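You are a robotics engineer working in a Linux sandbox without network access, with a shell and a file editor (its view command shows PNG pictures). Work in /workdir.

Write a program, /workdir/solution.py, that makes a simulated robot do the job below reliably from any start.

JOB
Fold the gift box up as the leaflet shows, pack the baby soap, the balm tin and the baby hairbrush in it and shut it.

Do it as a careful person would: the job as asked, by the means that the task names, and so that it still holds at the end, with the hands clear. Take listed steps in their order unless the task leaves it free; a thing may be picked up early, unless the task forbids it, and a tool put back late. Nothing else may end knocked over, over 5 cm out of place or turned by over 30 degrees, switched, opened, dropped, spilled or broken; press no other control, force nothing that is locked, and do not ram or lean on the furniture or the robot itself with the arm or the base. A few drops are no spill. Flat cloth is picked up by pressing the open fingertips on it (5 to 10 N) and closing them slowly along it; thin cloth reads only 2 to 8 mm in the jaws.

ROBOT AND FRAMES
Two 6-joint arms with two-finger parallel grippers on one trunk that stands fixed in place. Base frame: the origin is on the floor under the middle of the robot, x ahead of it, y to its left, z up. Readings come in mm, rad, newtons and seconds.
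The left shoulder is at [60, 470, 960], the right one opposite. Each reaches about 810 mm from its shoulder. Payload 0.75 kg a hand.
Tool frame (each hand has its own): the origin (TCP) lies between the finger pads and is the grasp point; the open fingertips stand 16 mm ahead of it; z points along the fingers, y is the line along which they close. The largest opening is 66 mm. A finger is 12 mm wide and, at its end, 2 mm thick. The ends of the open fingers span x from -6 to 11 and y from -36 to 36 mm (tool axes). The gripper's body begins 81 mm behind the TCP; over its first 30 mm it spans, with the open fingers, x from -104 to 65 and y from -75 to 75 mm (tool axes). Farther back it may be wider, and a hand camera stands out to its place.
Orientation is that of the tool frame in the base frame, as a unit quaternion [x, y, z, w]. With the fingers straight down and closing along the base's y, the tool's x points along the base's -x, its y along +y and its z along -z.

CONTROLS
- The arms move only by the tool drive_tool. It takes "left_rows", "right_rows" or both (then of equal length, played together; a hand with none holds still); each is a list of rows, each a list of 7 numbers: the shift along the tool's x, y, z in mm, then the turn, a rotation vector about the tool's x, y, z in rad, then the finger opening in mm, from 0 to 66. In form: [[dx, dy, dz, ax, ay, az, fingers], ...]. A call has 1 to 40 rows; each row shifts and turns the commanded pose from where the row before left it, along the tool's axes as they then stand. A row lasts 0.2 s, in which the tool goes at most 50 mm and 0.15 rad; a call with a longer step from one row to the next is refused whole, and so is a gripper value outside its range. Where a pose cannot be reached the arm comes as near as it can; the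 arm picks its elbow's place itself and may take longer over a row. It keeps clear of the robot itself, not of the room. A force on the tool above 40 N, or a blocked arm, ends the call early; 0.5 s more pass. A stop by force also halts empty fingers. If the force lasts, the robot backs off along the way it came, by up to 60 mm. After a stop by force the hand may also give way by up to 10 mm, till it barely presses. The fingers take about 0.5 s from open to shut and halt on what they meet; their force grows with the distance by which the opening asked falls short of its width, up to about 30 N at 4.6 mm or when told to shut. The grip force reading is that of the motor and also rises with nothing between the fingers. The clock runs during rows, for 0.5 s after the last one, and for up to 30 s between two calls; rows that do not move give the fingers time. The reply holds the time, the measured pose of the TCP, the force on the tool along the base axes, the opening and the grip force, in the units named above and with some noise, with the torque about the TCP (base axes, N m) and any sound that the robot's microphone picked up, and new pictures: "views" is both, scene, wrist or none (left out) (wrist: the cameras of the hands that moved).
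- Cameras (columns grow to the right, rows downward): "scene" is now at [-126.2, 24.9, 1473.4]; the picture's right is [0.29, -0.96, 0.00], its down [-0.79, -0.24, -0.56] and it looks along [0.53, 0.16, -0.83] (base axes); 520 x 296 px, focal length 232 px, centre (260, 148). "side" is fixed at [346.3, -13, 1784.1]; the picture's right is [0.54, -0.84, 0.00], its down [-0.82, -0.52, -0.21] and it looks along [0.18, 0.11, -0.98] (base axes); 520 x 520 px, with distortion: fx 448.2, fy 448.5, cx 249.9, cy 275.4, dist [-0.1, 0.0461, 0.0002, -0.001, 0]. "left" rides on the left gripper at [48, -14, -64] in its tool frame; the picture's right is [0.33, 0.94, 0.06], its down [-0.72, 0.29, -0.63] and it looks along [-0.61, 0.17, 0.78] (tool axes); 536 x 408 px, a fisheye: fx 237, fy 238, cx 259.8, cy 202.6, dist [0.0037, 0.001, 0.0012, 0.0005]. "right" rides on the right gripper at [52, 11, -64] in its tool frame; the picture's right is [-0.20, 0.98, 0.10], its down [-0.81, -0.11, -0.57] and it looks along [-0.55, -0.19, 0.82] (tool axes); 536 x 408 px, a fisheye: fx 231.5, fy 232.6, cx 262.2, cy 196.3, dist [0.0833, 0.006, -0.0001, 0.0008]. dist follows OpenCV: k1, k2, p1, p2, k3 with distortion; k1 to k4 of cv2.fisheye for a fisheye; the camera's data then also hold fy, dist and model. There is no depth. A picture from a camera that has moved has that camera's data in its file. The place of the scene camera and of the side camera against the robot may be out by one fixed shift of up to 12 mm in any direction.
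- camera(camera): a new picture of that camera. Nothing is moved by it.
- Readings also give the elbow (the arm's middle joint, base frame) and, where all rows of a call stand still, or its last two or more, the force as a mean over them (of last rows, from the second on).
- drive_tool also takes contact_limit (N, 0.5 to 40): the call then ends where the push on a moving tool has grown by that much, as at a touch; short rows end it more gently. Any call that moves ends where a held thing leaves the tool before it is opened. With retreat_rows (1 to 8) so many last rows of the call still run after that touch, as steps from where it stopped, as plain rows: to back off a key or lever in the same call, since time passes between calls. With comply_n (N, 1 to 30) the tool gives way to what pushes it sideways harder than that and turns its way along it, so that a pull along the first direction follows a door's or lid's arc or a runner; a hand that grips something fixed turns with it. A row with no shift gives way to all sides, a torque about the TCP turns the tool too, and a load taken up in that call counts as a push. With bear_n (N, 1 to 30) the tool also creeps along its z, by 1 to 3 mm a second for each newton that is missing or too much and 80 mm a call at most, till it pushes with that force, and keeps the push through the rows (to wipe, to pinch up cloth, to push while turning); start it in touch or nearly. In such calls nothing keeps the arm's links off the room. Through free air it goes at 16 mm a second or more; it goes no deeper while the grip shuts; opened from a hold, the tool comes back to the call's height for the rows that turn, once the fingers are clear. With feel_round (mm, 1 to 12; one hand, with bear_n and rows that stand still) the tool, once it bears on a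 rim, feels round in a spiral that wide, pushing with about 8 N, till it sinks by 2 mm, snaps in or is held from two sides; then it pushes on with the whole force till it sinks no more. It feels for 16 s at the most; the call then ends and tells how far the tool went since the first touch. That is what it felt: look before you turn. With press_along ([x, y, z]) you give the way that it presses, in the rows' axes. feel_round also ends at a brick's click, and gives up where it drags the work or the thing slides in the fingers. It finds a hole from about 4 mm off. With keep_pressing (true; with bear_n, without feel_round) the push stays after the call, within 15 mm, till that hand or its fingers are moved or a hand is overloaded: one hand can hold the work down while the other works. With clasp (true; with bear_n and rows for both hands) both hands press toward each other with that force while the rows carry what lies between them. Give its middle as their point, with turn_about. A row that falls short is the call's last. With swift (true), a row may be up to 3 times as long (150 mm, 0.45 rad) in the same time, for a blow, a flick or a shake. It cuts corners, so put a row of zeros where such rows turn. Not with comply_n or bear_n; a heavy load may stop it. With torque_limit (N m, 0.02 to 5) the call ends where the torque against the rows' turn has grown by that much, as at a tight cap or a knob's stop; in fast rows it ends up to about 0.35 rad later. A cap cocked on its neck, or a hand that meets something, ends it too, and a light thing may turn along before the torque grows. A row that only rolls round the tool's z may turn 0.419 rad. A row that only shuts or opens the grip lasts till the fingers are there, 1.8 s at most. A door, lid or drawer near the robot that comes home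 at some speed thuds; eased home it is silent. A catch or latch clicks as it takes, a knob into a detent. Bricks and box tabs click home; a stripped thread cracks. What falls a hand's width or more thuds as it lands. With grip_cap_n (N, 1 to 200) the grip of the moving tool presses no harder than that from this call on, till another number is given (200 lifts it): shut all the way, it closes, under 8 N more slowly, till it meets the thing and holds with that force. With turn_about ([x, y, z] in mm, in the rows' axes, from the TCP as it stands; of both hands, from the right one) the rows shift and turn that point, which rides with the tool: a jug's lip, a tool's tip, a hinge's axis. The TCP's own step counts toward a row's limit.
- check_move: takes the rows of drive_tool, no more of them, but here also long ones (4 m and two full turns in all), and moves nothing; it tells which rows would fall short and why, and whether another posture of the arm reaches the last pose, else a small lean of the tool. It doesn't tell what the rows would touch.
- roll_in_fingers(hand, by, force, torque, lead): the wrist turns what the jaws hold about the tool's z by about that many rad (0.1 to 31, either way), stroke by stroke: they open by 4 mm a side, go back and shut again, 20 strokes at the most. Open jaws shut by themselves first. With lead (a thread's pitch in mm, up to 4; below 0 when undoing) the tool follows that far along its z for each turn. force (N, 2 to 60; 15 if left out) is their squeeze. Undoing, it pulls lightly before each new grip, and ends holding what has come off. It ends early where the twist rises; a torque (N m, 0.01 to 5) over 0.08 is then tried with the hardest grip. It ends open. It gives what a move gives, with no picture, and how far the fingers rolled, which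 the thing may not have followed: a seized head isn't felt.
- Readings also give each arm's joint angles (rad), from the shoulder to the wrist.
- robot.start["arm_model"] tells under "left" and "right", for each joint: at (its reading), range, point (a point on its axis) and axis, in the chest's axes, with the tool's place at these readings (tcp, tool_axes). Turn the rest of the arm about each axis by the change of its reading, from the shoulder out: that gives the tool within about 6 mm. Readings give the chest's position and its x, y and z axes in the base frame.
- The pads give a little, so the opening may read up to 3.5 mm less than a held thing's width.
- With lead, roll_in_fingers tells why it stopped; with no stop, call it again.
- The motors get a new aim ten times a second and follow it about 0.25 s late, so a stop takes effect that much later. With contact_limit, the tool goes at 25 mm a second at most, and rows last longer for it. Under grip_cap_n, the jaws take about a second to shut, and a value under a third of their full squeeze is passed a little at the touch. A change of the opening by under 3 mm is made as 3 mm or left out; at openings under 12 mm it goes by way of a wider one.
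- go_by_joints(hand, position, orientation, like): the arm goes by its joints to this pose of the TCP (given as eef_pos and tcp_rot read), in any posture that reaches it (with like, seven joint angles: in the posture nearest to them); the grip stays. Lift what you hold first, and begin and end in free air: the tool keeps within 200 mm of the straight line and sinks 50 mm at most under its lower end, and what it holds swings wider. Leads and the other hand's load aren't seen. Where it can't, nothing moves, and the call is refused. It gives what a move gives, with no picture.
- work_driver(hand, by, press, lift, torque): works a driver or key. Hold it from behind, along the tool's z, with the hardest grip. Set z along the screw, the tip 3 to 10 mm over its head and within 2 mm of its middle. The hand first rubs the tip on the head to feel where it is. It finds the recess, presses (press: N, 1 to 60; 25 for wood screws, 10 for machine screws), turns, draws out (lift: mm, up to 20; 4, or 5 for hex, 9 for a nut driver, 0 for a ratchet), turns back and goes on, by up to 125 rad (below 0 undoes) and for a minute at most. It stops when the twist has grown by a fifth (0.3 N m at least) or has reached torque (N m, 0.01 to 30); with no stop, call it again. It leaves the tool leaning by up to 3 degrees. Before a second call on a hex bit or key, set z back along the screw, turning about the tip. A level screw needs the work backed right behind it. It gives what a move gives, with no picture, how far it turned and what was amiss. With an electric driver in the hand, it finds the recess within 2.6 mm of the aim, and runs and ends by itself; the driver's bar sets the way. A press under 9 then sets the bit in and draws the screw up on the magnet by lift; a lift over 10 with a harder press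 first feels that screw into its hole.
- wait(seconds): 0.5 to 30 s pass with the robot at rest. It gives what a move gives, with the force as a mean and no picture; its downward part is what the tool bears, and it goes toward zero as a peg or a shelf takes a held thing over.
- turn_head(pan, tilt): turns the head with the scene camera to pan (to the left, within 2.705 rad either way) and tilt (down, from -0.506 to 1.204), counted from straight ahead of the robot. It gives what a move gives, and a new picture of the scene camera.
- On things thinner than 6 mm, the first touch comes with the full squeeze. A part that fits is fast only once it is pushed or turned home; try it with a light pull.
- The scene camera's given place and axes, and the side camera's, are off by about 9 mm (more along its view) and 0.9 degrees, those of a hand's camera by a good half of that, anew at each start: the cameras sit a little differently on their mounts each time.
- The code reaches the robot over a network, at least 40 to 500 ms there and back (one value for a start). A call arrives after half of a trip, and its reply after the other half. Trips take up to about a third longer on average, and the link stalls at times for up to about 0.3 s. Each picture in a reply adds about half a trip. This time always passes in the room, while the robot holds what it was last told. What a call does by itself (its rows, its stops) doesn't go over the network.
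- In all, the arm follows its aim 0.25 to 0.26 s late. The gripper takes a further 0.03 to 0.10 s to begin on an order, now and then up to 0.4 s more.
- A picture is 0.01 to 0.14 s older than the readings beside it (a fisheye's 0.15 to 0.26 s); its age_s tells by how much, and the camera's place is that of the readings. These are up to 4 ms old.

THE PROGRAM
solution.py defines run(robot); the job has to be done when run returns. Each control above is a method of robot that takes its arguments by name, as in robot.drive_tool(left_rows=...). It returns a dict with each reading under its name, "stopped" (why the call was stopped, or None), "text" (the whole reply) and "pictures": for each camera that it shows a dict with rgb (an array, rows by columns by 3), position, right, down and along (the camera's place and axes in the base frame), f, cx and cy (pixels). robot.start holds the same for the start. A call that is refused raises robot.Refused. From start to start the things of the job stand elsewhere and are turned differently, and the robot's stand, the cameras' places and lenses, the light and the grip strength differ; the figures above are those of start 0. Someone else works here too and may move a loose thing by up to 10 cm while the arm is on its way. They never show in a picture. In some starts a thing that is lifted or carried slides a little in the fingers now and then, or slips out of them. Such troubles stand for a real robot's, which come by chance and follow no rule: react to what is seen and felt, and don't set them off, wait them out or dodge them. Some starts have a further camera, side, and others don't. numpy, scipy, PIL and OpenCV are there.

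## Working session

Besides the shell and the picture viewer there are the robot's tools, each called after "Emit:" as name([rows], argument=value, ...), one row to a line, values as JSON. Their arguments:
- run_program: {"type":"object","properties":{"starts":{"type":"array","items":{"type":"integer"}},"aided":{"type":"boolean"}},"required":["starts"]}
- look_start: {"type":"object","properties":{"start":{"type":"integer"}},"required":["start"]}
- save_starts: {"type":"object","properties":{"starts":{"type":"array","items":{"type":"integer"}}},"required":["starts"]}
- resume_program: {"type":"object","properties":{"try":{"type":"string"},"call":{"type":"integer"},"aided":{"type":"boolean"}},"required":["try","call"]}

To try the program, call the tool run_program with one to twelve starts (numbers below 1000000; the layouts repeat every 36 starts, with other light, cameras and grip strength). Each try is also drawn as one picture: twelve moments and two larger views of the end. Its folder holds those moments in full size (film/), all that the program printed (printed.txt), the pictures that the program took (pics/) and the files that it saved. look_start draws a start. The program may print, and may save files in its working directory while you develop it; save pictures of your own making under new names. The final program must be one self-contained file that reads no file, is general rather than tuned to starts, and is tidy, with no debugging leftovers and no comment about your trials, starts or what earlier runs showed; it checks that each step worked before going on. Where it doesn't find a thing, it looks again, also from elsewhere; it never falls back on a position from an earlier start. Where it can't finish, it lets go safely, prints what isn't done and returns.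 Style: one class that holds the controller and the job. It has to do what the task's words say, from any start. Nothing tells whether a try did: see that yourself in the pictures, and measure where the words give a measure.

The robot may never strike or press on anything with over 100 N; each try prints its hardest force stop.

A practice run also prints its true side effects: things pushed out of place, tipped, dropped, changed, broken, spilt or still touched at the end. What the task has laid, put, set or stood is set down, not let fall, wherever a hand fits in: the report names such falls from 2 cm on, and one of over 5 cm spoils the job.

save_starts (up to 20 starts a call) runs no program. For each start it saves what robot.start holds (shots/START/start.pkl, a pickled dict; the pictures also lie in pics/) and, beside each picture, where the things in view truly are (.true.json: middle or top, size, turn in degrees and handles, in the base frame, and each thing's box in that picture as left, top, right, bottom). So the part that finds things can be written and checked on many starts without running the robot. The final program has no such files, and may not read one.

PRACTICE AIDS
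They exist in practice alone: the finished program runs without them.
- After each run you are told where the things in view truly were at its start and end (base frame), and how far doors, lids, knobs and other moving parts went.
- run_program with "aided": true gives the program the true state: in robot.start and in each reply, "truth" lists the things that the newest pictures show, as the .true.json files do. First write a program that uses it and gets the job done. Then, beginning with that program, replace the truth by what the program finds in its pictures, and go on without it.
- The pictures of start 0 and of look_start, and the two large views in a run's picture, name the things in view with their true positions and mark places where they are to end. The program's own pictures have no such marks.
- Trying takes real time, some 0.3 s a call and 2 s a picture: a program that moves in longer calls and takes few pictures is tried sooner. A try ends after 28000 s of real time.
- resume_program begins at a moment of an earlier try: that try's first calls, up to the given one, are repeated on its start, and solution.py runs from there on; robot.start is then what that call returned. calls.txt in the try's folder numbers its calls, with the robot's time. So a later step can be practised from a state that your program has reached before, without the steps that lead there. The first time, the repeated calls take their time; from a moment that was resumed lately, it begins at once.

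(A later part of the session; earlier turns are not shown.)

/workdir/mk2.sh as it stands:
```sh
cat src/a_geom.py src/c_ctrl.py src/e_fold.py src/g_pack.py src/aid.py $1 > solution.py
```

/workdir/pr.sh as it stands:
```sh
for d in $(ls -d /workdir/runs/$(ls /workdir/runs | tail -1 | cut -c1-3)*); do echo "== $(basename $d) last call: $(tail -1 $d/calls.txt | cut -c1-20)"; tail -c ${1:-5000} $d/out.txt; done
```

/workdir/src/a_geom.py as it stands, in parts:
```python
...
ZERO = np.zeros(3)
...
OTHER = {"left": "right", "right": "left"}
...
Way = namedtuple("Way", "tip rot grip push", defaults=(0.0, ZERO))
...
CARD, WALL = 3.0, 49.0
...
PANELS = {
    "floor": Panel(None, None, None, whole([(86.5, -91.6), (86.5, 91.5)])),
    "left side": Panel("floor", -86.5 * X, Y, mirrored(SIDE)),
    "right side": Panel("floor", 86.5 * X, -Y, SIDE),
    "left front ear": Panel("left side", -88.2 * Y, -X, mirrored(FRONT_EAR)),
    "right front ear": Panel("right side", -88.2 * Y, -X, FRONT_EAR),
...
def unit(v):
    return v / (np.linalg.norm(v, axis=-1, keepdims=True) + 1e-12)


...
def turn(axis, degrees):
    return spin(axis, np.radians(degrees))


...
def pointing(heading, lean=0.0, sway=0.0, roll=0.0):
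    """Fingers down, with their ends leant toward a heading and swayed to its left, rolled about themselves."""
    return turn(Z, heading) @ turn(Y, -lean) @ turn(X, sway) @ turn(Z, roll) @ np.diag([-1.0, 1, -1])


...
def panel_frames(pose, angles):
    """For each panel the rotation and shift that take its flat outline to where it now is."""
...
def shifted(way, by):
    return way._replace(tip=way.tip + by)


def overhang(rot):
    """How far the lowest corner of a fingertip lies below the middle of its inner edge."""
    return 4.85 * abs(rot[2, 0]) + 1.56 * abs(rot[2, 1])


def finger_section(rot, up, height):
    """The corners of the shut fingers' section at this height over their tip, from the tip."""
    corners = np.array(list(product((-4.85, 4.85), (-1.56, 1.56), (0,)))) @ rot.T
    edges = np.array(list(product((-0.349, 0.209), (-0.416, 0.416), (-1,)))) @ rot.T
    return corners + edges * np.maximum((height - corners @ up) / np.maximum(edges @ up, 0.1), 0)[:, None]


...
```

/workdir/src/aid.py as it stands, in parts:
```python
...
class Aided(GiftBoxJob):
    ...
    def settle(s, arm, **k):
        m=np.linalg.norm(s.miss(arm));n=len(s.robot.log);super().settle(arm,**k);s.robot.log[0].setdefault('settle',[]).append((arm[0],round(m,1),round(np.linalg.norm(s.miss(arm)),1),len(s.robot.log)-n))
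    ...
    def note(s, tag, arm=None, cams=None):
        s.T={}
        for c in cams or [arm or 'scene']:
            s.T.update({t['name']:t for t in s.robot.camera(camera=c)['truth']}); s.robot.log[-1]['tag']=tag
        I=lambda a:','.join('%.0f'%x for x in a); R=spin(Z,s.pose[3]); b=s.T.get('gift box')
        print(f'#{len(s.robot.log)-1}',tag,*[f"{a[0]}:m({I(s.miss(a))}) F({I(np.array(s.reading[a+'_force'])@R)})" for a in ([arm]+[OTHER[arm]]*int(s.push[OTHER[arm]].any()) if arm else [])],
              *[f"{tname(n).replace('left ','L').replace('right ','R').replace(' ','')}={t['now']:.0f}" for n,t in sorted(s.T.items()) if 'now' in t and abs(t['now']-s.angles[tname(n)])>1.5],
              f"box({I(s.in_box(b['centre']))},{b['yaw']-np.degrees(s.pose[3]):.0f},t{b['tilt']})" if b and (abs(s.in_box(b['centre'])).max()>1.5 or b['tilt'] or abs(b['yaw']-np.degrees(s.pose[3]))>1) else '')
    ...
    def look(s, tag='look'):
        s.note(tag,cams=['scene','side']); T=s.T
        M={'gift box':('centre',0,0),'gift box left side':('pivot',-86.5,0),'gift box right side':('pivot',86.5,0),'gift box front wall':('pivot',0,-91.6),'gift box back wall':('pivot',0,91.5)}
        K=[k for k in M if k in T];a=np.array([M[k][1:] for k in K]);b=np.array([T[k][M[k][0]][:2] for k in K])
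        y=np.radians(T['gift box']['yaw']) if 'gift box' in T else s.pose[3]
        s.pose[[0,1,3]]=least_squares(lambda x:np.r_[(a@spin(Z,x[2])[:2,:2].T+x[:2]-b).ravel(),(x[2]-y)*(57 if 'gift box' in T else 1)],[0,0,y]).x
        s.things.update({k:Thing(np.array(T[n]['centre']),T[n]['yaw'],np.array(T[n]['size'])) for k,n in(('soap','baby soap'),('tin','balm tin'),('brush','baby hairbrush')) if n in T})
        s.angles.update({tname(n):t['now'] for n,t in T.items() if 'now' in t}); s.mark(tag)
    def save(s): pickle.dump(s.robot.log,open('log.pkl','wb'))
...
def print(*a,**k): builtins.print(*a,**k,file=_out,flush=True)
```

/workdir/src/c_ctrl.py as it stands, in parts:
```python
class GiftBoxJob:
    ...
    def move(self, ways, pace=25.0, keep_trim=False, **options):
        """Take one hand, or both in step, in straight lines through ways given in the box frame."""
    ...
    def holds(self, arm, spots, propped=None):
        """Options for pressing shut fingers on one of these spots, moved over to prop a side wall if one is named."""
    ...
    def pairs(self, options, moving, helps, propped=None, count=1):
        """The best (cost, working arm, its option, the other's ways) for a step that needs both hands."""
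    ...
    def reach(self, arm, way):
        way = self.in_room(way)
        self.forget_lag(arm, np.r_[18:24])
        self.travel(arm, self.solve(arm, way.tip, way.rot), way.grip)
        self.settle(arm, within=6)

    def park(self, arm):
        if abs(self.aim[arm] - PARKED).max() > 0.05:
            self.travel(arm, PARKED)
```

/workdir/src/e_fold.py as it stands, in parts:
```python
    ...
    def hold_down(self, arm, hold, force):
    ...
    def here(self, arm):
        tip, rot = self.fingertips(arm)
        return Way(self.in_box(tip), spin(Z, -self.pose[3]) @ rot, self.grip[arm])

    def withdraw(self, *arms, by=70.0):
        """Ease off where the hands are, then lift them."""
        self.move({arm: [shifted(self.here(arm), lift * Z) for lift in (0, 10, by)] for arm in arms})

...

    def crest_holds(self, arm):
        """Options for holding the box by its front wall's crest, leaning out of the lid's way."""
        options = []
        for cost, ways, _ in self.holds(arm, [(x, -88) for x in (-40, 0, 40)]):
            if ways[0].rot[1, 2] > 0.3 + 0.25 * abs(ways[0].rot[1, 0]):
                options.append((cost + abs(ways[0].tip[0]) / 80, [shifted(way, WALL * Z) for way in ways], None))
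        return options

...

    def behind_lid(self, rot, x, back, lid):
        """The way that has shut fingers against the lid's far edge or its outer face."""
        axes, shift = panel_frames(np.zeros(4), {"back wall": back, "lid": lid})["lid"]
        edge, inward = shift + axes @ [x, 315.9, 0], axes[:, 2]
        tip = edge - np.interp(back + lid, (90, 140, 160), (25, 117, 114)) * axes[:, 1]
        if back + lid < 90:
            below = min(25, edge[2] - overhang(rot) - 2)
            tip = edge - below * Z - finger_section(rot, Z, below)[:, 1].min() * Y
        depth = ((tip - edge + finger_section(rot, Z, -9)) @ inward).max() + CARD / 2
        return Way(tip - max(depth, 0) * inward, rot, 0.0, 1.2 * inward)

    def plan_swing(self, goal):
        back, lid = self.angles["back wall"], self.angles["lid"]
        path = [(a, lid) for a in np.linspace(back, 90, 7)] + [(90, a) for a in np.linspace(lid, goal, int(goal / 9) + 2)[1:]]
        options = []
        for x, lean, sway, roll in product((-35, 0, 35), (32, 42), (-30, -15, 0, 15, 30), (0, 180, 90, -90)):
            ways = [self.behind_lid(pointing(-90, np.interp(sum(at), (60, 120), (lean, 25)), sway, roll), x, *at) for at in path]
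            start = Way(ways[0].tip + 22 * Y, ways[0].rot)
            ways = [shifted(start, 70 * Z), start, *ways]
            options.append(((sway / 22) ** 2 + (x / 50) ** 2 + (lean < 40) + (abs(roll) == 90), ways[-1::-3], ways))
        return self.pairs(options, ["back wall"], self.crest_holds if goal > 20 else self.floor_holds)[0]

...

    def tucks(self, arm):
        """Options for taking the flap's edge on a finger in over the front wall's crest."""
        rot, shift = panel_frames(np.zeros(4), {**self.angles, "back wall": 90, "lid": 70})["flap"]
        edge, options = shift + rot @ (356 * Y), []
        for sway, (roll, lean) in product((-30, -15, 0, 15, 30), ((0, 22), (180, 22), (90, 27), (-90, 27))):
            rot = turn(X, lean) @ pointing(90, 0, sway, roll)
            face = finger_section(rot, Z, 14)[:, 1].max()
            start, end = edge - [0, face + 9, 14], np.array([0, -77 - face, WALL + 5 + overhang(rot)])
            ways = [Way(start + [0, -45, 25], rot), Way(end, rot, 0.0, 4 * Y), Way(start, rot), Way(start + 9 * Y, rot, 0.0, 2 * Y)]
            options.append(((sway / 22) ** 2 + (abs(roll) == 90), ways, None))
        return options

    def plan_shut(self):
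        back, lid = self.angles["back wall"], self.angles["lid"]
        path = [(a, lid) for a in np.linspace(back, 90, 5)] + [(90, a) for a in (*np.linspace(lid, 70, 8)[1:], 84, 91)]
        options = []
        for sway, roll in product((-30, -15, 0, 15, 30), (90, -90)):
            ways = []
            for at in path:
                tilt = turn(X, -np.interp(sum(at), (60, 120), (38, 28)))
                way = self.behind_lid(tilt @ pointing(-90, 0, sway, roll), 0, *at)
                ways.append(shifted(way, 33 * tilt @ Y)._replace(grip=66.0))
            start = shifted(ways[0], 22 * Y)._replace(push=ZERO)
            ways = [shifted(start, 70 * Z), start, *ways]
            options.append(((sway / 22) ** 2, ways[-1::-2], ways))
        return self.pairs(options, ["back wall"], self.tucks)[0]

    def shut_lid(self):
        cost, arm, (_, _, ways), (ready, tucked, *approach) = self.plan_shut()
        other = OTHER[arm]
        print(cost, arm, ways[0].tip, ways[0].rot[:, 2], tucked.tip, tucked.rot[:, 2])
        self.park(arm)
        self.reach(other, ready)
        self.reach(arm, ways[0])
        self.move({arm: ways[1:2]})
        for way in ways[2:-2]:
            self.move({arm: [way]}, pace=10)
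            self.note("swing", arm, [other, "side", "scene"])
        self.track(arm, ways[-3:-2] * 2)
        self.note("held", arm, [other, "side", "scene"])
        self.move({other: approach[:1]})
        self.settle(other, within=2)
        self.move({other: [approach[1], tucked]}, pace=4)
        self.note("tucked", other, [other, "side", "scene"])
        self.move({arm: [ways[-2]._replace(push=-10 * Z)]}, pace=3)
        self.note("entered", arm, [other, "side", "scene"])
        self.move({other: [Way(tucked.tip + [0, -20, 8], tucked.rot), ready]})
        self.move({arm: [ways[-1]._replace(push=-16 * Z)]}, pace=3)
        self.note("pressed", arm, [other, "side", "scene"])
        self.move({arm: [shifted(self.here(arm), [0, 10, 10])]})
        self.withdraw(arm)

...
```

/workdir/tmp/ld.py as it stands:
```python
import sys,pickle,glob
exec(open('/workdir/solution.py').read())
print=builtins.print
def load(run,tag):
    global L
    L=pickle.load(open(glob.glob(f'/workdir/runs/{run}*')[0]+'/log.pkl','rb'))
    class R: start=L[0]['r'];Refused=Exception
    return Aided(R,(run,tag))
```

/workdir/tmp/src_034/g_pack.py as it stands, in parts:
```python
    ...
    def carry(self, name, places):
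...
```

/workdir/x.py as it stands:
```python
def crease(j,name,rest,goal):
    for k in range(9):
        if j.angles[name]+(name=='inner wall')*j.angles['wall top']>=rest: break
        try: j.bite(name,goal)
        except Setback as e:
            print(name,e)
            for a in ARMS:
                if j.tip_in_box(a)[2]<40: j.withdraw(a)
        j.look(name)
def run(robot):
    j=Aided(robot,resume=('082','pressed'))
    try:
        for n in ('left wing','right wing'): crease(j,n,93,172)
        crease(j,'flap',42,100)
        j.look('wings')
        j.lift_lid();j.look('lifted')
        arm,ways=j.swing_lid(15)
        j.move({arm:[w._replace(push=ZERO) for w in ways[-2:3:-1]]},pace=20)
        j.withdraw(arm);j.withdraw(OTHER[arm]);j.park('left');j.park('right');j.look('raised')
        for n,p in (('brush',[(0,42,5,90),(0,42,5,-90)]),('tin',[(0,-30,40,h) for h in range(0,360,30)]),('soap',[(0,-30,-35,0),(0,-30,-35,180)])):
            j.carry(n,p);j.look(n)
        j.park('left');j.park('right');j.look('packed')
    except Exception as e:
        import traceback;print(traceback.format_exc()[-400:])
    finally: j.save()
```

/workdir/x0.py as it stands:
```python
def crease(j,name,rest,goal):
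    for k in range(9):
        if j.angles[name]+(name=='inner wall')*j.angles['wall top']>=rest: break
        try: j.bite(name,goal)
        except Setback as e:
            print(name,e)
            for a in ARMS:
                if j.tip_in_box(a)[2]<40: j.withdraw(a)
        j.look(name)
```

Emit:
resume_program(try="082_start32", call=554, aided=true)

```text
start 32: the program ran to its end; ended at 1644 s after 291 calls; force stops 0; side effects: none; picture: runs/086_start32/film.png
truly, at the start (base frame, mm): gift box middle [457.0, 95.0, 740.0], turned 14.0 degrees; baby soap middle [346.0, -157.0, 750.0], turned 79.0 degrees; gift box inside top [457.0, 97.0, 741.0], turned 14.0 degrees; balm tin middle [319.0, -75.0, 748.0], turned 162.0 degrees; baby hairbrush middle [639.0, -236.0, 748.0], turned 158.0 degrees; gift box left side middle [349.0, 68.0, 740.0], turned to 0.0 degrees (shut 90.0, open 0.0); gift box left back ear middle [322.0, 181.0, 740.0], turned to 0.0 degrees (shut 90.0, open 0.0); gift box left front ear middle [378.0, -46.0, 740.0], turned to -0.0 degrees (shut 90.0, open 0.0); gift box inner wall middle [498.0, -72.0, 740.0], turned to 0.0 degrees (shut 90.0, open 0.0); gift box back wall middle [429.0, 208.0, 740.0], turned to -0.0 degrees (shut 90.0, open 0.0); gift box front wall middle [485.0, -18.0, 740.0], turned to -0.0 degrees (shut 90.0, open 0.0); gift box wall top middle [492.0, -45.0, 740.0], turned to -0.0 degrees (shut 90.0, open 0.0); gift box right side middle [565.0, 122.0, 740.0], turned to 0.0 degrees (shut 90.0, open 0.0); gift box left lid wing middle [304.0, 294.0, 740.0], turned to 0.0 degrees (shut 90.0, open 0.0); gift box lid middle [402.0, 315.0, 740.0], turned to 0.0 degrees (shut 90.0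, open 0.0); gift box right back ear middle [537.0, 234.0, 740.0], turned to 0.0 degrees (shut 90.0, open 0.0)
truly, at the end (base frame, mm): gift box middle [412.0, 20.0, 740.0], turned 5.0 degrees; baby soap middle [389.0, -21.0, 753.0], turned 3.0 degrees; gift box inside top [412.0, 21.0, 741.0], turned 5.0 degrees; balm tin middle [382.0, 57.0, 751.0], turned 154.0 degrees; baby hairbrush middle [456.0, 24.0, 751.0], turned -90.0 degrees; gift box lid flap middle [386.0, 351.0, 759.0], turned to 17.8 degrees (shut 90.0, open 0.0); gift box left lid wing middle [312.0, 242.0, 767.0], turned to 90.0 degrees (shut 90.0, open 0.0); gift box lid middle [394.0, 246.0, 748.0], turned to -3.4 degrees (shut 90.0, open 0.0); gift box right lid wing middle [473.0, 255.0, 767.0], turned to 96.8 degrees (shut 90.0, open 0.0)
truly, parts that move: gift box left side turns from 90 (shut) to 0 (open) degrees: 0 at the start, 0 to 91.5 on the way, 89.2 at the end; gift box left back ear turns from 90 (shut) to 0 (open) degrees: 0 at the start, 0 to 85.4 on the way, 82.4 at the end; gift box left front ear turns from 90 (shut) to 0 (open) degrees: -0 at the start, -0 to -0 on the way, -0 at the end; gift box inner wall turns from 90 (shut) to 0 (open) degrees: 0 at the start, 0 to 88.8 on the way, 88.8 at the end; gift box back wall turns from 90 (shut) to 0 (open) degrees: -0 at the start, -0.2 to 41.4 on the way, 5.8 at the end; gift box front wall turns from 90 (shut) to 0 (open) degrees: -0 at the start, -0 to 89.4 on the way, 89.4 at the end; gift box wall top turns from 90 (shut) to 0 (open) degrees: -0 at the start, -0 to 90.5 on the way, 90.4 at the end; gift box right side turns from 90 (shut) to 0 (open) degrees: 0 at the start, 0 to 91.5 on the way, 91.4 at the end
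```

```bash
cd /workdir && sh pr.sh | grep -v ' t[0-9]* w\|swing'
```

```text
== 086_start32 last call: 845 1643.2 s camera
#16 left wing Lwing=26 
#33 left wing Lwing=42 
#47 left wing Lwing=69 box(-0,0,0,-1,t0)
#62 left wing Lwing=96 
#79 right wing Rwing=14 box(-3,1,0,1,t0)
#93 right wing Rwing=28 box(-3,0,0,1,t0)
#107 right wing Rwing=42 
#121 right wing Rwing=78 box(-2,-0,0,0,t0)
#135 right wing Rwing=97 
#152 flap flap=21 
#167 flap flap=34 
#184 flap flap=48 box(0,-15,0,-0,t0)
#186 wings 
#199 lifted l:m(1,1,-1) F(-2,2,-4) r:m(1,-2,-0) F(1,-0,10) backwall=41 Lbackear=85 Lwing=91 Lside=89 lid=3 
#205 lifted backwall=8 Lwing=90 Lside=89 lid=-3 
5.594891456063391 left [  0.   334.39  74.57] [ 0.   -0.53 -0.85] [ 30.   -20.     3.25] [-0.01  0.36 -0.93]
#247 raised flap=18 
brush 13.957569053592456 right [ 0.36 -0.38 -0.85] [42.87  7.47  8.72]
15.9
15.4 [ 0.12 -2.39  1.41]
#263 brush backwall=6 
tin 7.109523827439408 right [ 0.16 -0.06 -0.98] [-28.45  40.9    2.84]
44.8
44.8 [-0.01 -0.08  0.11]
#276 tin 
soap 10.616979074116975 right [ 0.2  -0.14 -0.97] [-29.25 -35.76   8.75]
47.5
47.2 [-3.15 -3.   -2.27]
#288 soap 
#291 packed 
```

```bash
cd /workdir
python3 - <<'E'
s=open('src/e_fold.py').read()
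a=s.index("    def crest_holds");b=s.index("    def behind_lid")
s=s[:a]+'''    def plan_raise(self):
        options = []
        for x, lean, sway, roll in product((-30, 0, 30), (32, 42), (-30, -15, 0, 15, 30), (0, 180)):
            rot, ways = pointing(-90, lean, sway, roll), []
            for back in np.linspace(self.angles["back wall"], 88, 9):
                angles = {"back wall": back, "lid": self.angles["lid"] + min(back / 3, 10) * bool(ways),
                          "flap": self.angles["flap"] + 14 * bool(ways)}
                axes, shift = panel_frames(np.zeros(4), angles)["flap"]
                spot, edge = shift + np.array([[x, 331, -CARD / 2], [x, 356, -CARD / 2]]) @ axes.T
                y = max(point[1] - finger_section(rot, Z, point[2] - spot[2])[:, 1].min() for point in (spot, edge))
                ways.append(Way(np.array([x, y, max(spot[2], overhang(rot) + 1)]), rot, 0.0, turn(X, back) @ [0, -1, 1.1]))
            start = Way(ways[0].tip + 26 * Y, rot)
            ways = [shifted(start, 70 * Z), start, *ways]
            options.append(((sway / 22) ** 2 + (x / 50) ** 2 + (lean < 40), ways[1::3], ways))
        spots = list(product((-30, 0, 30), (-40, -20)))
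        return self.pairs(options, ["back wall"], lambda arm: [h for h in self.holds(arm, spots) if h[1][0].rot[1, 2] > 0.25])[0]

    def raise_lid(self):
        """Lift the lid by a finger under its flap, which folds the back wall up."""
        _, arm, (_, _, ways), hold = self.plan_raise()
        self.park(arm)
        self.hold_down(OTHER[arm], hold, 14)
        self.reach(arm, ways[0])
        self.move({arm: ways[1:2]})
        self.settle(arm, within=2.5)
        for way in ways[2:]:
            self.move({arm: [way]}, pace=10)
            self.note("swing", arm, [OTHER[arm], "side"])
        self.move({arm: [way._replace(push=ZERO) for way in ways[-2:-7:-1]]}, pace=20)
        self.move({arm: [shifted(self.here(arm), 30 * Y)]})
        self.withdraw(arm)
        self.withdraw(OTHER[arm])

'''+s[b:]
a=s.index("    def plan_swing");b=s.index("    def tucks")
s=s[:a]+s[b:]
open('src/e_fold.py','w').write(s)
s=open('src/aid.py').read()
s=s.replace("cams=['scene','side']); T=s.T","cams=['scene','side','left','right']); T=s.T")
open('src/aid.py','w').write(s)
E
cat x0.py - > x.py <<'E'
def run(robot):
    j=Aided(robot,resume=('086','wings'))
    try:
        j.raise_lid();j.look('raised')
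        assert j.angles['back wall']>30
        for n,p in (('brush',[(0,42,5,90),(0,42,5,-90)]),('tin',[(0,-30,40,h) for h in range(0,360,30)]),('soap',[(0,-30,-35,0),(0,-30,-35,180)])):
            j.carry(n,p);j.look(n)
        j.park('left');j.park('right');j.look('packed')
        j.shut_lid();j.look('shut');j.robot.wait(seconds=30);j.look('later')
    except Exception as e:
        import traceback;print(traceback.format_exc()[-400:])
    finally: j.save()
E
sh mk2.sh x.py
```

```text
(no output)
```

Emit:
resume_program(try="086_start32", call=740, aided=true)

```text
start 32: the program ran to its end; ended at 1488 s after 41 calls; force stops 0; side effects: none; picture: runs/087_start32/film.png
truly, at the start (base frame, mm): gift box middle [457.0, 95.0, 740.0], turned 14.0 degrees; baby soap middle [346.0, -157.0, 750.0], turned 79.0 degrees; gift box inside top [457.0, 97.0, 741.0], turned 14.0 degrees; balm tin middle [319.0, -75.0, 748.0], turned 162.0 degrees; baby hairbrush middle [639.0, -236.0, 748.0], turned 158.0 degrees; gift box left side middle [349.0, 68.0, 740.0], turned to 0.0 degrees (shut 90.0, open 0.0); gift box left back ear middle [322.0, 181.0, 740.0], turned to 0.0 degrees (shut 90.0, open 0.0); gift box left front ear middle [378.0, -46.0, 740.0], turned to -0.0 degrees (shut 90.0, open 0.0); gift box inner wall middle [498.0, -72.0, 740.0], turned to 0.0 degrees (shut 90.0, open 0.0); gift box back wall middle [429.0, 208.0, 740.0], turned to -0.0 degrees (shut 90.0, open 0.0); gift box front wall middle [485.0, -18.0, 740.0], turned to -0.0 degrees (shut 90.0, open 0.0); gift box wall top middle [492.0, -45.0, 740.0], turned to -0.0 degrees (shut 90.0, open 0.0); gift box right side middle [565.0, 122.0, 740.0], turned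 to 0.0 degrees (shut 90.0, open 0.0); gift box left lid wing middle [304.0, 294.0, 740.0], turned to 0.0 degrees (shut 90.0, open 0.0); gift box lid middle [402.0, 315.0, 740.0], turned to 0.0 degrees (shut 90.0, open 0.0); gift box right back ear middle [537.0, 234.0, 740.0], turned to 0.0 degrees (shut 90.0, open 0.0)
truly, at the end (base frame, mm): gift box middle [411.0, 19.0, 740.0], turned 5.0 degrees; baby soap middle [379.0, -303.0, 750.0], turned 14.0 degrees; gift box inside top [411.0, 21.0, 741.0], turned 5.0 degrees; balm tin middle [487.0, -310.0, 748.0], turned 103.0 degrees; baby hairbrush middle [639.0, -236.0, 748.0], turned 158.0 degrees; gift box wall top middle [419.0, -69.0, 789.0], turned to 90.4 degrees (shut 90.0, open 0.0); gift box inner wall middle [419.0, -65.0, 764.0], turned to 88.8 degrees (shut 90.0, open 0.0); gift box right side middle [496.0, 27.0, 764.0], turned to 91.5 degrees (shut 90.0, open 0.0); gift box front wall middle [419.0, -72.0, 764.0], turned to 89.4 degrees (shut 90.0, open 0.0); gift box left side middle [325.0, 11.0, 764.0], turned to 90.6 degrees (shut 90.0, open 0.0); gift box right back ear middle [460.0, 114.0, 763.0], turned to 87.0 degrees (shut 90.0, open 0.0); gift box left back ear middle [343.0, 105.0, 764.0], turned to 82.4 degrees (shut 90.0, open 0.0); gift box back wall middle [400.0, 135.0, 740.0], turned to -0.0 degrees (shut 90.0, open 0.0); gift box lid flap middle [380.0, 343.0, 771.0], turned to 47.6 degrees (shut 90.0, open 0.0); gift box right lid wing middle [469.0, 254.0, 767.0], turned to 96.8 degrees (shut 90.0, open 0.0); gift box left lid wing middle [310.0, 239.0, 767.0], turned to 96.3 degrees (shut 90.0, open 0.0)
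truly, parts that move: gift box left side turns from 90 (shut) to 0 (open) degrees: 0 at the start, 0 to 91.5 on the way, 90.6 at the end; gift box left back ear turns from 90 (shut) to 0 (open) degrees: 0 at the start, 0 to 82.4 on the way, 82.4 at the end; gift box left front ear turns from 90 (shut) to 0 (open) degrees: -0 at the start, -0 to -0 on the way, -0 at the end; gift box inner wall turns from 90 (shut) to 0 (open) degrees: 0 at the start, 0 to 88.8 on the way, 88.8 at the end; gift box back wall turns from 90 (shut) to 0 (open) degrees: -0 at the start, -0.2 to 14.4 on the way, -0 at the end; gift box front wall turns from 90 (shut) to 0 (open) degrees: -0 at the start, -0 to 89.4 on the way, 89.4 at the end; gift box wall top turns from 90 (shut) to 0 (open) degrees: -0 at the start, -0 to 90.5 on the way, 90.4 at the end; gift box right side turns from 90 (shut) to 0 (open) degrees: 0 at the start, 0 to 91.5 on the way, 91.5 at the end
```

```bash
cd /workdir && sh pr.sh
```

```text
== 087_start32 last call: 781 1488.0 s camera
#9 swing l:m(0,0,0) F(-1,2,2) r:m(-2,-2,-2) F(-2,-1,12) flap=50 
#12 swing l:m(1,-0,4) F(0,1,-2) r:m(-3,-3,-2) F(-2,-1,12) backwall=9 lid=9 flap=59 
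#15 swing l:m(2,1,3) F(0,0,-3) r:m(-3,-3,-2) F(-3,-3,12) backwall=14 lid=18 flap=59 
#18 swing l:m(-1,-2,3) F(-0,0,-1) r:m(-3,-3,-2) F(-2,-2,11) lid=5 
#21 swing l:m(-1,-3,3) F(-1,-0,-2) r:m(-3,-3,-2) F(-2,-1,12) lid=5 
#24 swing l:m(-2,-4,1) F(-2,2,-0) r:m(-3,-3,-2) F(-1,-2,12) lid=5 
#27 swing l:m(0,-3,2) F(-2,2,-0) r:m(-3,-3,-2) F(-1,-2,11) lid=5 
#30 swing l:m(-3,-2,0) F(-2,2,-0) r:m(-3,-3,-2) F(-2,-2,11) lid=5 
#33 swing l:m(-3,-2,1) F(-2,3,-0) r:m(-3,-3,-2) F(-2,-1,12) lid=5 
#41 raised 
Traceback (most recent call last):
  File "solution.py", line 999, in run
    assert j.angles['back wall']>30
           ^^^^^^^^^^^^^^^^^^^^^^^^
AssertionError
```

```bash
cd /workdir
python3 - <<'E'
s=open('src/e_fold.py').read()
a=s.index("    def plan_raise");b=s.index("    def tucks")
s=s[:a]+'''    def plan_raise(self):
        options, hinge = [], PANELS["back wall"].hinge
        for x, (goal, lean), sway, roll in product((-78, 78), ((86, 30), (76, 20), (64, 8)), (-8, 4, 16), (0, 180)):
            ways = [Way(hinge + turn(X, back) @ [x, 116, 24],
                        turn(X, lean * back / goal) @ pointing(90, 0, sway * np.sign(-x), roll))
                    for back in np.linspace(self.angles["back wall"], goal, 9)]
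            grasp = ways[0]._replace(grip=36.0)
            options.append(((86 - goal) / 4 + (sway / 12 - 0.3) ** 2, [shifted(grasp, 60 * Z), grasp, *ways[2::3]], ways))
        return self.pairs(options, ["back wall"], lambda arm: self.holds(arm, list(product((-40, 0, 40), (-45, -25)))))[0]

    def raise_lid(self):
        """Pinch a wing lightly, so that it can pivot, and lift the lid, which folds the back wall up."""
        cost, arm, (_, (above, grasp, *_), ways), hold = self.plan_raise()
        print(cost, arm, ways[-1].tip, ways[-1].rot[:, 2], hold[1].tip, hold[1].rot[:, 2])
        self.park(arm)
        self.hold_down(OTHER[arm], hold, 16)
        self.reach(arm, above)
        self.settle(arm, within=2.5)
        self.move({arm: [grasp]}, pace=15)
        self.move({arm: ways[:1] * 6}, grip_cap_n=9)
        self.move({arm: [way._replace(push=np.cross(X, unit(way.tip - 91.5 * Y)) * 1.5) for way in ways[1:]]}, pace=8)
        self.note("lifted", arm, [arm, OTHER[arm], "side"])
        self.move({arm: ways[-2:-6:-1]}, pace=12)
        inward = -np.sign(grasp.tip[0]) * X
        self.move({arm: [shifted(ways[-5], by * inward)._replace(grip=30.0) for by in (8, 19, 19, 0)]}, grip_cap_n=200)
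        self.move({arm: [shifted(self.here(arm), [0, -30, 50])]})
        self.withdraw(arm)
        self.withdraw(OTHER[arm])

    def behind_lid(self, rot, x, back, lid):
        """The way that has shut fingers against the lid's far edge or its outer face."""
        axes, shift = panel_frames(np.zeros(4), {"back wall": back, "lid": lid})["lid"]
        edge, inward = shift + axes @ [x, 315.9, 0], axes[:, 2]
        tip = edge - np.interp(back + lid, (90, 140, 160), (25, 117, 114)) * axes[:, 1]
        if back + lid < 90:
            below = min(25, edge[2] - overhang(rot) - 2)
            tip = edge - below * Z - finger_section(rot, Z, below)[:, 1].min() * Y
        depth = ((tip - edge + finger_section(rot, Z, -9)) @ inward).max() + CARD / 2
        return Way(tip - max(depth, 0) * inward, rot, 0.0, 1.2 * inward)

'''+s[b:]
s=s.replace("start = shifted(ways[0], 22 * Y)._replace(push=ZERO)\n            ways = [shifted(start, 70 * Z)","start = shifted(ways[0], 45 * Y)._replace(push=ZERO)\n            ways = [shifted(start, 90 * Z)")
open('src/e_fold.py','w').write(s)
E
sed -i "s/wall'\]>30/wall']>20/" x.py; sh mk2.sh x.py
cat > tmp/t.py <<'E'
exec(open('/workdir/tmp/ld.py').read())
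j=load('086','wings')
print(pointing(90,0,10)[:,2])
r=j.plan_raise();print(r[0],r[1],r[2][2][-1],r[3][1])
j.angles['back wall']=30;j.angles['lid']=-2
r=j.plan_shut();print(r[0],r[1],np.array([w.tip for w in r[2][2]]),[w.tip for w in r[3]])
E
cd tmp; OMP_NUM_THREADS=1 python3 t.py
```

```text
[-0.17  0.   -0.98]
4.092426102972705 left Way(tip=array([-78.  ,  96.28, 118.36]), rot=array([[-0.  , -1.  , -0.07],
       [-0.94, -0.02,  0.34],
       [-0.34,  0.07, -0.94]]), grip=0.0, push=array([0., 0., 0.])) Way(tip=array([-40.  , -25.  ,   2.67]), rot=array([[-0.08,  0.98, -0.2 ],
       [ 0.98,  0.11,  0.16],
       [ 0.18, -0.18, -0.97]]), grip=0.0, push=array([0., 0., 0.]))
0.0 left [[  0.   354.41 151.53]
 [  0.   354.41  61.53]
 [  0.   309.41  61.53]
 [  0.   275.03 108.95]
 [  0.   229.55 145.87]
 [  0.   177.81 170.75]
 [  0.   127.15 180.98]
 [  0.   102.79 165.83]
 [  0.    85.49 143.53]
 [  0.    75.68 119.76]
 [  0.    72.79  95.62]
 [  0.    76.67  73.57]
 [  0.    69.74  65.04]
 [  0.    63.53  56.12]
 [  0.    59.79  42.  ]
 [  0.    59.21  34.69]] [array([   0.  , -166.66,   99.72]), array([  0.  , -80.91,  55.82]), array([   0.  , -121.66,   74.72]), array([   0.  , -112.66,   74.72])]
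```

Emit:
resume_program(try="086_start32", call=740, aided=true)

```text
start 32: the program ran to its end; ended at 1553 s after 52 calls; force stops 0; side effects: none; picture: runs/088_start32/film.png
truly, at the start (base frame, mm): gift box middle [457.0, 95.0, 740.0], turned 14.0 degrees; baby soap middle [346.0, -157.0, 750.0], turned 79.0 degrees; gift box inside top [457.0, 97.0, 741.0], turned 14.0 degrees; balm tin middle [319.0, -75.0, 748.0], turned 162.0 degrees; baby hairbrush middle [639.0, -236.0, 748.0], turned 158.0 degrees; gift box left side middle [349.0, 68.0, 740.0], turned to 0.0 degrees (shut 90.0, open 0.0); gift box left back ear middle [322.0, 181.0, 740.0], turned to 0.0 degrees (shut 90.0, open 0.0); gift box left front ear middle [378.0, -46.0, 740.0], turned to -0.0 degrees (shut 90.0, open 0.0); gift box inner wall middle [498.0, -72.0, 740.0], turned to 0.0 degrees (shut 90.0, open 0.0); gift box back wall middle [429.0, 208.0, 740.0], turned to -0.0 degrees (shut 90.0, open 0.0); gift box front wall middle [485.0, -18.0, 740.0], turned to -0.0 degrees (shut 90.0, open 0.0); gift box wall top middle [492.0, -45.0, 740.0], turned to -0.0 degrees (shut 90.0, open 0.0); gift box right side middle [565.0, 122.0, 740.0], turned to 0.0 degrees (shut 90.0, open 0.0); gift box left lid wing middle [304.0, 294.0, 740.0], turned to 0.0 degrees (shut 90.0, open 0.0); gift box lid middle [402.0, 315.0, 740.0], turned to 0.0 degrees (shut 90.0, open 0.0); gift box right back ear middle [537.0, 234.0, 740.0], turned to 0.0 degrees (shut 90.0, open 0.0)
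truly, at the end (base frame, mm): gift box middle [413.0, 20.0, 740.0], turned 5.0 degrees; baby soap middle [379.0, -303.0, 750.0], turned 14.0 degrees; gift box inside top [413.0, 22.0, 741.0], turned 5.0 degrees; balm tin middle [383.0, 55.0, 751.0], turned 34.0 degrees; baby hairbrush middle [460.0, 30.0, 751.0], turned -89.0 degrees; gift box left back ear middle [346.0, 106.0, 764.0], turned to 82.4 degrees (shut 90.0, open 0.0); gift box left side middle [326.0, 12.0, 764.0], turned to 89.2 degrees (shut 90.0, open 0.0); gift box back wall middle [403.0, 133.0, 750.0], turned to 24.9 degrees (shut 90.0, open 0.0); gift box right back ear middle [463.0, 114.0, 763.0], turned to 87.7 degrees (shut 90.0, open 0.0); gift box wall top middle [421.0, -68.0, 789.0], turned to 90.4 degrees (shut 90.0, open 0.0); gift box right side middle [498.0, 27.0, 764.0], turned to 91.4 degrees (shut 90.0, open 0.0); gift box inner wall middle [420.0, -64.0, 764.0], turned to 88.8 degrees (shut 90.0, open 0.0); gift box front wall middle [421.0, -72.0, 764.0], turned to 89.4 degrees (shut 90.0, open 0.0); gift box left lid wing middle [314.0, 223.0, 814.0], turned to 93.0 degrees (shut 90.0, open 0.0); gift box lid middle [394.0, 234.0, 795.0], turned to -1.1 degrees (shut 90.0, open 0.0); gift box right lid wing middle [474.0, 237.0, 814.0], turned to 96.8 degrees (shut 90.0, open 0.0)
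truly, parts that move: gift box left side turns from 90 (shut) to 0 (open) degrees: 0 at the start, 0 to 91.5 on the way, 89.2 at the end; gift box left back ear turns from 90 (shut) to 0 (open) degrees: 0 at the start, 0 to 88.3 on the way, 82.4 at the end; gift box left front ear turns from 90 (shut) to 0 (open) degrees: -0 at the start, -0 to -0 on the way, -0 at the end; gift box inner wall turns from 90 (shut) to 0 (open) degrees: 0 at the start, 0 to 88.8 on the way, 88.8 at the end; gift box back wall turns from 90 (shut) to 0 (open) degrees: -0 at the start, -0 to 73 on the way, 24.9 at the end; gift box front wall turns from 90 (shut) to 0 (open) degrees: -0 at the start, -0 to 89.4 on the way, 89.4 at the end; gift box wall top turns from 90 (shut) to 0 (open) degrees: -0 at the start, -0 to 90.4 on the way, 90.4 at the end; gift box right side turns from 90 (shut) to 0 (open) degrees: 0 at the start, 0 to 91.5 on the way, 91.4 at the end
```

```bash
cd /workdir && sh pr.sh
```

```text
== 088_start32 last call: 792 1552.7 s camera
4.092426102972705 left [-78.    96.28 118.36] [-0.07  0.34 -0.94] [-40.   -25.     2.67] [-0.2   0.16 -0.97]
#13 lifted l:m(-1,3,-0) F(-3,5,-3) r:m(-1,-2,-1) F(0,-0,15) backwall=73 Lbackear=88 Lwing=93 Lside=89 Rbackear=89 
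#22 raised backwall=25 Lwing=93 Lside=89 
brush 13.957569053592554 right [ 0.36 -0.38 -0.85] [42.87  7.47  8.72]
15.9
15.7 [3.31 3.   3.91]
#37 brush 
tin 7.420428834937033 right [-0.32  0.13 -0.94] [-30.    43.4    3.66]
44.8
44.8 [ 1.24 -0.13  0.88]
#52 tin 
Traceback (most recent call last):
  File "solution.py", line 997, in run
    j.carry(n,p);j.look(n)
    ~~~~~~~^^^^^
  File "solution.py", line 907, in carry
    _, arm, grasp, release = self.plan_carry(name, places)
    ^^^^^^^^^^^^^^^^^^^^^^
ValueError: not enough values to unpack (expected 4, got 1)
```

```bash
cd /workdir && cat x0.py - > x.py <<'E'
def run(robot):
    j=Aided(robot,resume=('088','tin'))
    try:
        j.carry('soap',[(0,x,y,h) for x in (-35,-25) for y in (-35,-25) for h in range(0,360,45)]);j.look('soap')
        j.park('left');j.park('right');j.look('packed')
        j.shut_lid();j.look('shut');j.robot.wait(seconds=30);j.look('later');print(j.angles)
    except Exception as e:
        import traceback;print(traceback.format_exc()[-400:])
    finally: j.save()
E
sh mk2.sh x.py
```

```text
(no output)
```

Emit:
resume_program(try="088_start32", call=792, aided=true)

```text
start 32: the program ran to its end; ended at 1704 s after 100 calls; force stops 0; side effects: gift box lid is still touched; picture: runs/089_start32/film.png
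truly, at the start (base frame, mm): gift box middle [457.0, 95.0, 740.0], turned 14.0 degrees; baby soap middle [346.0, -157.0, 750.0], turned 79.0 degrees; gift box inside top [457.0, 97.0, 741.0], turned 14.0 degrees; balm tin middle [319.0, -75.0, 748.0], turned 162.0 degrees; baby hairbrush middle [639.0, -236.0, 748.0], turned 158.0 degrees; gift box left side middle [349.0, 68.0, 740.0], turned to 0.0 degrees (shut 90.0, open 0.0); gift box left back ear middle [322.0, 181.0, 740.0], turned to 0.0 degrees (shut 90.0, open 0.0); gift box left front ear middle [378.0, -46.0, 740.0], turned to -0.0 degrees (shut 90.0, open 0.0); gift box inner wall middle [498.0, -72.0, 740.0], turned to 0.0 degrees (shut 90.0, open 0.0); gift box back wall middle [429.0, 208.0, 740.0], turned to -0.0 degrees (shut 90.0, open 0.0); gift box front wall middle [485.0, -18.0, 740.0], turned to -0.0 degrees (shut 90.0, open 0.0); gift box wall top middle [492.0, -45.0, 740.0], turned to -0.0 degrees (shut 90.0, open 0.0); gift box right side middle [565.0, 122.0, 740.0], turned to 0.0 degrees (shut 90.0, open 0.0); gift box left lid wing middle [304.0, 294.0, 740.0], turned to 0.0 degrees (shut 90.0, open 0.0); gift box lid middle [402.0, 315.0, 740.0], turned to 0.0 degrees (shut 90.0, open 0.0); gift box right back ear middle [537.0, 234.0, 740.0], turned to 0.0 degrees (shut 90.0, open 0.0)
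truly, at the end (base frame, mm): gift box middle [417.0, -52.0, 740.0], turned 4.0 degrees; baby soap middle [398.0, -86.0, 753.0], turned -42.0 degrees; gift box inside top [417.0, -50.0, 741.0], turned 4.0 degrees; balm tin middle [388.0, -15.0, 751.0], turned 33.0 degrees; baby hairbrush middle [464.0, -42.0, 751.0], turned -91.0 degrees; gift box lid middle [410.0, 63.0, 873.0], turned to 5.4 degrees (shut 90.0, open 0.0); gift box wall top middle [423.0, -140.0, 789.0], turned to 90.4 degrees (shut 90.0, open 0.0); gift box front wall middle [423.0, -143.0, 764.0], turned to 89.4 degrees (shut 90.0, open 0.0); gift box inner wall middle [422.0, -136.0, 764.0], turned to 88.8 degrees (shut 90.0, open 0.0); gift box right lid wing middle [491.0, 49.0, 879.0], turned to 96.7 degrees (shut 90.0, open 0.0); gift box back wall middle [411.0, 45.0, 764.0], turned to 76.9 degrees (shut 90.0, open 0.0); gift box left lid wing middle [330.0, 39.0, 879.0], turned to 92.9 degrees (shut 90.0, open 0.0); gift box lid flap middle [410.0, 61.0, 974.0], turned to 47.4 degrees (shut 90.0, open 0.0); gift box right side middle [503.0, -46.0, 764.0], turned to 91.4 degrees (shut 90.0, open 0.0); gift box left side middle [331.0, -57.0, 764.0], turned to 89.2 degrees (shut 90.0, open 0.0); leaflet middle [821.0, 95.0, 871.0], turned -91.0 degrees
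truly, parts that move: gift box left side turns from 90 (shut) to 0 (open) degrees: 0 at the start, 0 to 91.5 on the way, 89.2 at the end; gift box left back ear turns from 90 (shut) to 0 (open) degrees: 0 at the start, 0 to 89.9 on the way, 88.6 at the end; gift box left front ear turns from 90 (shut) to 0 (open) degrees: -0 at the start, -0 to 89.6 on the way, 89.6 at the end; gift box inner wall turns from 90 (shut) to 0 (open) degrees: 0 at the start, 0 to 88.8 on the way, 88.8 at the end; gift box back wall turns from 90 (shut) to 0 (open) degrees: -0 at the start, -0 to 90.4 on the way, 76.9 at the end; gift box front wall turns from 90 (shut) to 0 (open) degrees: -0 at the start, -0 to 89.4 on the way, 89.4 at the end; gift box wall top turns from 90 (shut) to 0 (open) degrees: -0 at the start, -0 to 90.4 on the way, 90.4 at the end; gift box right side turns from 90 (shut) to 0 (open) degrees: 0 at the start, 0 to 91.5 on the way, 91.4 at the end
```

```bash
cd /workdir && sh pr.sh
```

```text
== 089_start32 last call: 892 1704.1 s camera
soap 2.9661564997580396 right [ 0.  0. -1.] [-25. -25.   2.]
45.1
45.1 [ 0.02 -5.04 -0.33]
#14 soap 
#19 packed 
0.2560003412764925 left [  0.   362.04 136.1 ] [ 0.   -0.62 -0.79] [  0.   -80.91  55.82] [ 0.    0.37 -0.93]
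#26 swing l:m(-1,1,1) F(-2,1,0) 
#30 swing l:m(2,1,4) F(0,-1,-2) backwall=40 lid=2 
#34 swing l:m(2,-0,4) F(-0,0,-2) backwall=54 lid=4 box(-0,-2,0,0,t0)
#38 swing l:m(2,1,1) F(-3,1,-0) backwall=68 Lbackear=88 lid=7 box(-0,-3,0,0,t0)
#42 swing l:m(2,-0,-0) F(-2,2,-1) backwall=82 Lbackear=89 lid=8 Rbackear=89 box(-0,-4,0,0,t0)
#46 swing l:m(3,-1,1) F(-3,2,1) backwall=90 Lbackear=90 lid=8 Rbackear=90 box(-0,-4,0,0,t0)
#50 swing l:m(2,1,1) F(-2,2,1) backwall=90 Lbackear=90 lid=8 Rbackear=90 box(-0,-26,0,-1,t0)
#54 swing l:m(3,1,2) F(-2,3,1) backwall=88 Lbackear=90 lid=7 Rbackear=90 box(-1,-43,0,-1,t0)
#58 swing l:m(3,1,3) F(1,0,1) backwall=90 Lbackear=90 lid=7 Rbackear=90 box(-1,-43,0,-1,t0)
#62 swing l:m(3,1,1) F(1,0,2) backwall=90 Lbackear=90 lid=6 Rbackear=90 box(-1,-43,0,-1,t0)
#66 swing l:m(3,2,1) F(-2,2,1) backwall=79 Lbackear=89 lid=5 box(-2,-71,0,-1,t0)
#70 swing l:m(3,3,1) F(-2,2,1) backwall=80 Lbackear=89 lid=5 box(-2,-71,0,-1,t0)
#75 held l:m(2,1,-1) F(-2,2,0) backwall=81 Lbackear=89 lid=5 Rbackear=89 box(-2,-71,0,-1,t0)
#80 tucked r:m(-8,10,4) F(-2,-2,1) l:m(1,1,-1) F(-1,2,-0) backwall=81 Lbackear=89 lid=5 Rbackear=89 box(-2,-71,0,-1,t0)
#84 entered l:m(-1,7,-9) F(1,0,-0) r:m(-8,10,4) F(-2,-2,1) backwall=80 Lbackear=89 lid=5 box(-2,-71,0,-1,t0)
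#89 pressed l:m(-3,11,-17) F(0,1,-0) backwall=79 Lbackear=89 lid=5 box(-2,-71,0,-1,t0)
#95 shut backwall=77 Lbackear=89 lid=5 box(-2,-72,0,-1,t0)
#100 later 
{'floor': 0.0, 'left side': 89.2, 'right side': 91.4, 'left front ear': 89.6, 'right front ear': 89.6, 'left back ear': 88.6, 'right back ear': 89.1, 'front wall': 89.4, 'wall top': 90.4, 'inner wall': 88.8, 'back wall': 76.9, 'lid': 5.4, 'left wing': 92.9, 'right wing': 96.7, 'flap': 47.4}
```

```bash
cd /workdir
python3 - <<'E'
s=open('src/e_fold.py').read()
s=s.replace("((0, 22), (180, 22), (90, 27), (-90, 27))","((180, 22), (90, 27), (-90, 27))")
s=s.replace("np.interp(back + lid, (90, 140, 160), (25, 117, 114))","np.interp(back + lid, (110, 142, 160), (25, 117, 114))")
s=s.replace("np.linspace(lid, 70, 8)[1:], 84, 91","np.linspace(lid, 36, 4)[1:], 44, 52, 61, 70, 84, 91")
s=s.replace('''        self.reach(other, ready)
        self.reach(arm, ways[0])
        self.move({arm: ways[1:2]})
        for way in ways[2:-2]:
''','''        crest = Way(np.array([0, -88, WALL + CARD / 2 + overhang(ready.rot)]), ready.rot)
        self.hold_down(other, (shifted(crest, 60 * Z), crest), 14)
        self.move({other: [crest._replace(push=3 * Y - 14 * Z)]})
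        self.reach(arm, ways[0])
        self.move({arm: ways[1:2]})
        self.move({arm: ways[2:-6]}, pace=10)
        self.note("swing", arm, [other, "side", "scene"])
        self.withdraw(other, by=25)
        self.move({other: [ready]})
        for way in ways[-6:-2]:
''')
open('src/e_fold.py','w').write(s)
E
cat x0.py - > x.py <<'E'
def run(robot):
    j=Aided(robot,resume=('089','packed'))
    try:
        j.shut_lid();j.look('shut');j.robot.wait(seconds=30);j.look('later');print(j.angles)
    except Exception as e:
        import traceback;print(traceback.format_exc()[-400:])
    finally: j.save()
E
sh mk2.sh x.py
```

```text
(no output)
```

Emit:
resume_program(try="089_start32", call=811, aided=true)

```text
start 32: the program ran to its end; ended at 1695 s after 59 calls; force stops 0; side effects: none; picture: runs/090_start32/film.png
truly, at the start (base frame, mm): gift box middle [457.0, 95.0, 740.0], turned 14.0 degrees; baby soap middle [346.0, -157.0, 750.0], turned 79.0 degrees; gift box inside top [457.0, 97.0, 741.0], turned 14.0 degrees; balm tin middle [319.0, -75.0, 748.0], turned 162.0 degrees; baby hairbrush middle [639.0, -236.0, 748.0], turned 158.0 degrees; gift box left side middle [349.0, 68.0, 740.0], turned to 0.0 degrees (shut 90.0, open 0.0); gift box left back ear middle [322.0, 181.0, 740.0], turned to 0.0 degrees (shut 90.0, open 0.0); gift box left front ear middle [378.0, -46.0, 740.0], turned to -0.0 degrees (shut 90.0, open 0.0); gift box inner wall middle [498.0, -72.0, 740.0], turned to 0.0 degrees (shut 90.0, open 0.0); gift box back wall middle [429.0, 208.0, 740.0], turned to -0.0 degrees (shut 90.0, open 0.0); gift box front wall middle [485.0, -18.0, 740.0], turned to -0.0 degrees (shut 90.0, open 0.0);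 gift box wall top middle [492.0, -45.0, 740.0], turned to -0.0 degrees (shut 90.0, open 0.0); gift box right side middle [565.0, 122.0, 740.0], turned to 0.0 degrees (shut 90.0, open 0.0); gift box left lid wing middle [304.0, 294.0, 740.0], turned to 0.0 degrees (shut 90.0, open 0.0); gift box lid middle [402.0, 315.0, 740.0], turned to 0.0 degrees (shut 90.0, open 0.0); gift box right back ear middle [537.0, 234.0, 740.0], turned to 0.0 degrees (shut 90.0, open 0.0)
truly, at the end (base frame, mm): gift box inside top [411.0, 22.0, 741.0], turned 4.0 degrees; gift box back wall middle [404.0, 112.0, 764.0], turned to 87.6 degrees (shut 90.0, open 0.0); gift box wall top middle [418.0, -68.0, 789.0], turned to 90.0 degrees (shut 90.0, open 0.0); gift box lid middle [411.0, 27.0, 785.0], turned to 94.6 degrees (shut 90.0, open 0.0); gift box left back ear middle [346.0, 104.0, 764.0], turned to 89.4 degrees (shut 90.0, open 0.0); gift box front wall middle [418.0, -72.0, 764.0], turned to 89.4 degrees (shut 90.0, open 0.0); gift box inner wall middle [417.0, -64.0, 764.0], turned to 89.2 degrees (shut 90.0, open 0.0); gift box lid flap middle [417.0, -60.0, 762.0], turned to 85.1 degrees (shut 90.0, open 0.0); gift box left front ear middle [360.0, -72.0, 764.0], turned to 89.6 degrees (shut 90.0, open 0.0); gift box right lid wing middle [491.0, 31.0, 766.0], turned to 96.2 degrees (shut 90.0, open 0.0); gift box right side middle [497.0, 26.0, 764.0], turned to 91.4 degrees (shut 90.0, open 0.0); gift box left lid wing middle [330.0, 19.0, 766.0], turned to 92.9 degrees (shut 90.0, open 0.0); gift box left side middle [325.0, 14.0, 764.0], turned to 89.6 degrees (shut 90.0, open 0.0); leaflet middle [821.0, 95.0, 871.0], turned -91.0 degrees
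truly, parts that move: gift box left side turns from 90 (shut) to 0 (open) degrees: 0 at the start, 0 to 89.6 on the way, 89.6 at the end; gift box left back ear turns from 90 (shut) to 0 (open) degrees: 0 at the start, 0 to 90 on the way, 89.4 at the end; gift box left front ear turns from 90 (shut) to 0 (open) degrees: -0 at the start, -0 to 89.6 on the way, 89.6 at the end; gift box inner wall turns from 90 (shut) to 0 (open) degrees: 0 at the start, 0 to 89.2 on the way, 89.2 at the end; gift box back wall turns from 90 (shut) to 0 (open) degrees: -0 at the start, -0 to 90.5 on the way, 87.6 at the end; gift box front wall turns from 90 (shut) to 0 (open) degrees: -0 at the start, -0 to 90.5 on the way, 89.4 at the end; gift box wall top turns from 90 (shut) to 0 (open) degrees: -0 at the start, -0 to 90.4 on the way, 90 at the end; gift box right side turns from 90 (shut) to 0 (open) degrees: 0 at the start, 0 to 91.4 on the way, 91.4 at the end
```

```bash
cd /workdir && sh pr.sh
```

```text
== 090_start32 last call: 870 1694.8 s camera
0.2560003440348401 left [  0.   362.04 136.1 ] [ 0.   -0.62 -0.79] [  0.   -79.31  55.82] [ 0.    0.37 -0.93]
#11 swing l:m(2,1,-1) F(-1,2,2) r:m(-2,-2,-3) F(-0,-2,10) backwall=90 Lbackear=90 lid=37 Rbackear=90 
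#17 swing l:m(3,-2,1) F(1,1,3) backwall=90 Lbackear=90 lid=45 Rbackear=90 
#21 swing l:m(2,-1,2) F(1,-0,3) backwall=90 Lbackear=90 lid=52 Rbackear=90 
#25 swing l:m(2,2,-0) F(-2,3,3) backwall=90 Lbackear=90 lid=61 Rbackear=90 
#29 swing l:m(2,2,-1) F(-2,2,2) backwall=90 Lbackear=90 lid=69 Rbackear=90 box(1,-2,0,-0,t0)
#34 held l:m(3,2,-1) F(-2,4,3) backwall=90 Lbackear=90 lid=70 Rbackear=90 box(1,-2,0,-0,t0)
#39 tucked r:m(1,-2,-1) F(-1,-4,-2) l:m(3,1,-0) F(-3,6,7) backwall=90 Lbackear=90 lid=69 flap=105 Rbackear=90 box(2,-3,0,-0,t0)
#43 entered l:m(4,3,3) F(-4,5,12) r:m(-1,-1,-3) F(-2,-5,-2) backwall=87 Lbackear=89 lid=83 flap=112 Rbackear=90 box(2,-4,0,-0,t0)
#48 pressed l:m(1,3,-2) F(-2,2,15) backwall=89 Lbackear=90 lid=93 Rbackear=90 box(-0,-4,0,-1,t0)
#54 shut backwall=88 Lbackear=89 lid=95 flap=85 Rbackear=90 box(-2,0,0,-1,t0)
#59 later 
{'floor': 0.0, 'left side': 89.6, 'right side': 91.4, 'left front ear': 89.6, 'right front ear': 89.6, 'left back ear': 89.4, 'right back ear': 89.5, 'front wall': 89.4, 'wall top': 90.0, 'inner wall': 89.2, 'back wall': 87.6, 'lid': 94.6, 'left wing': 92.9, 'right wing': 96.2, 'flap': 85.1}
```

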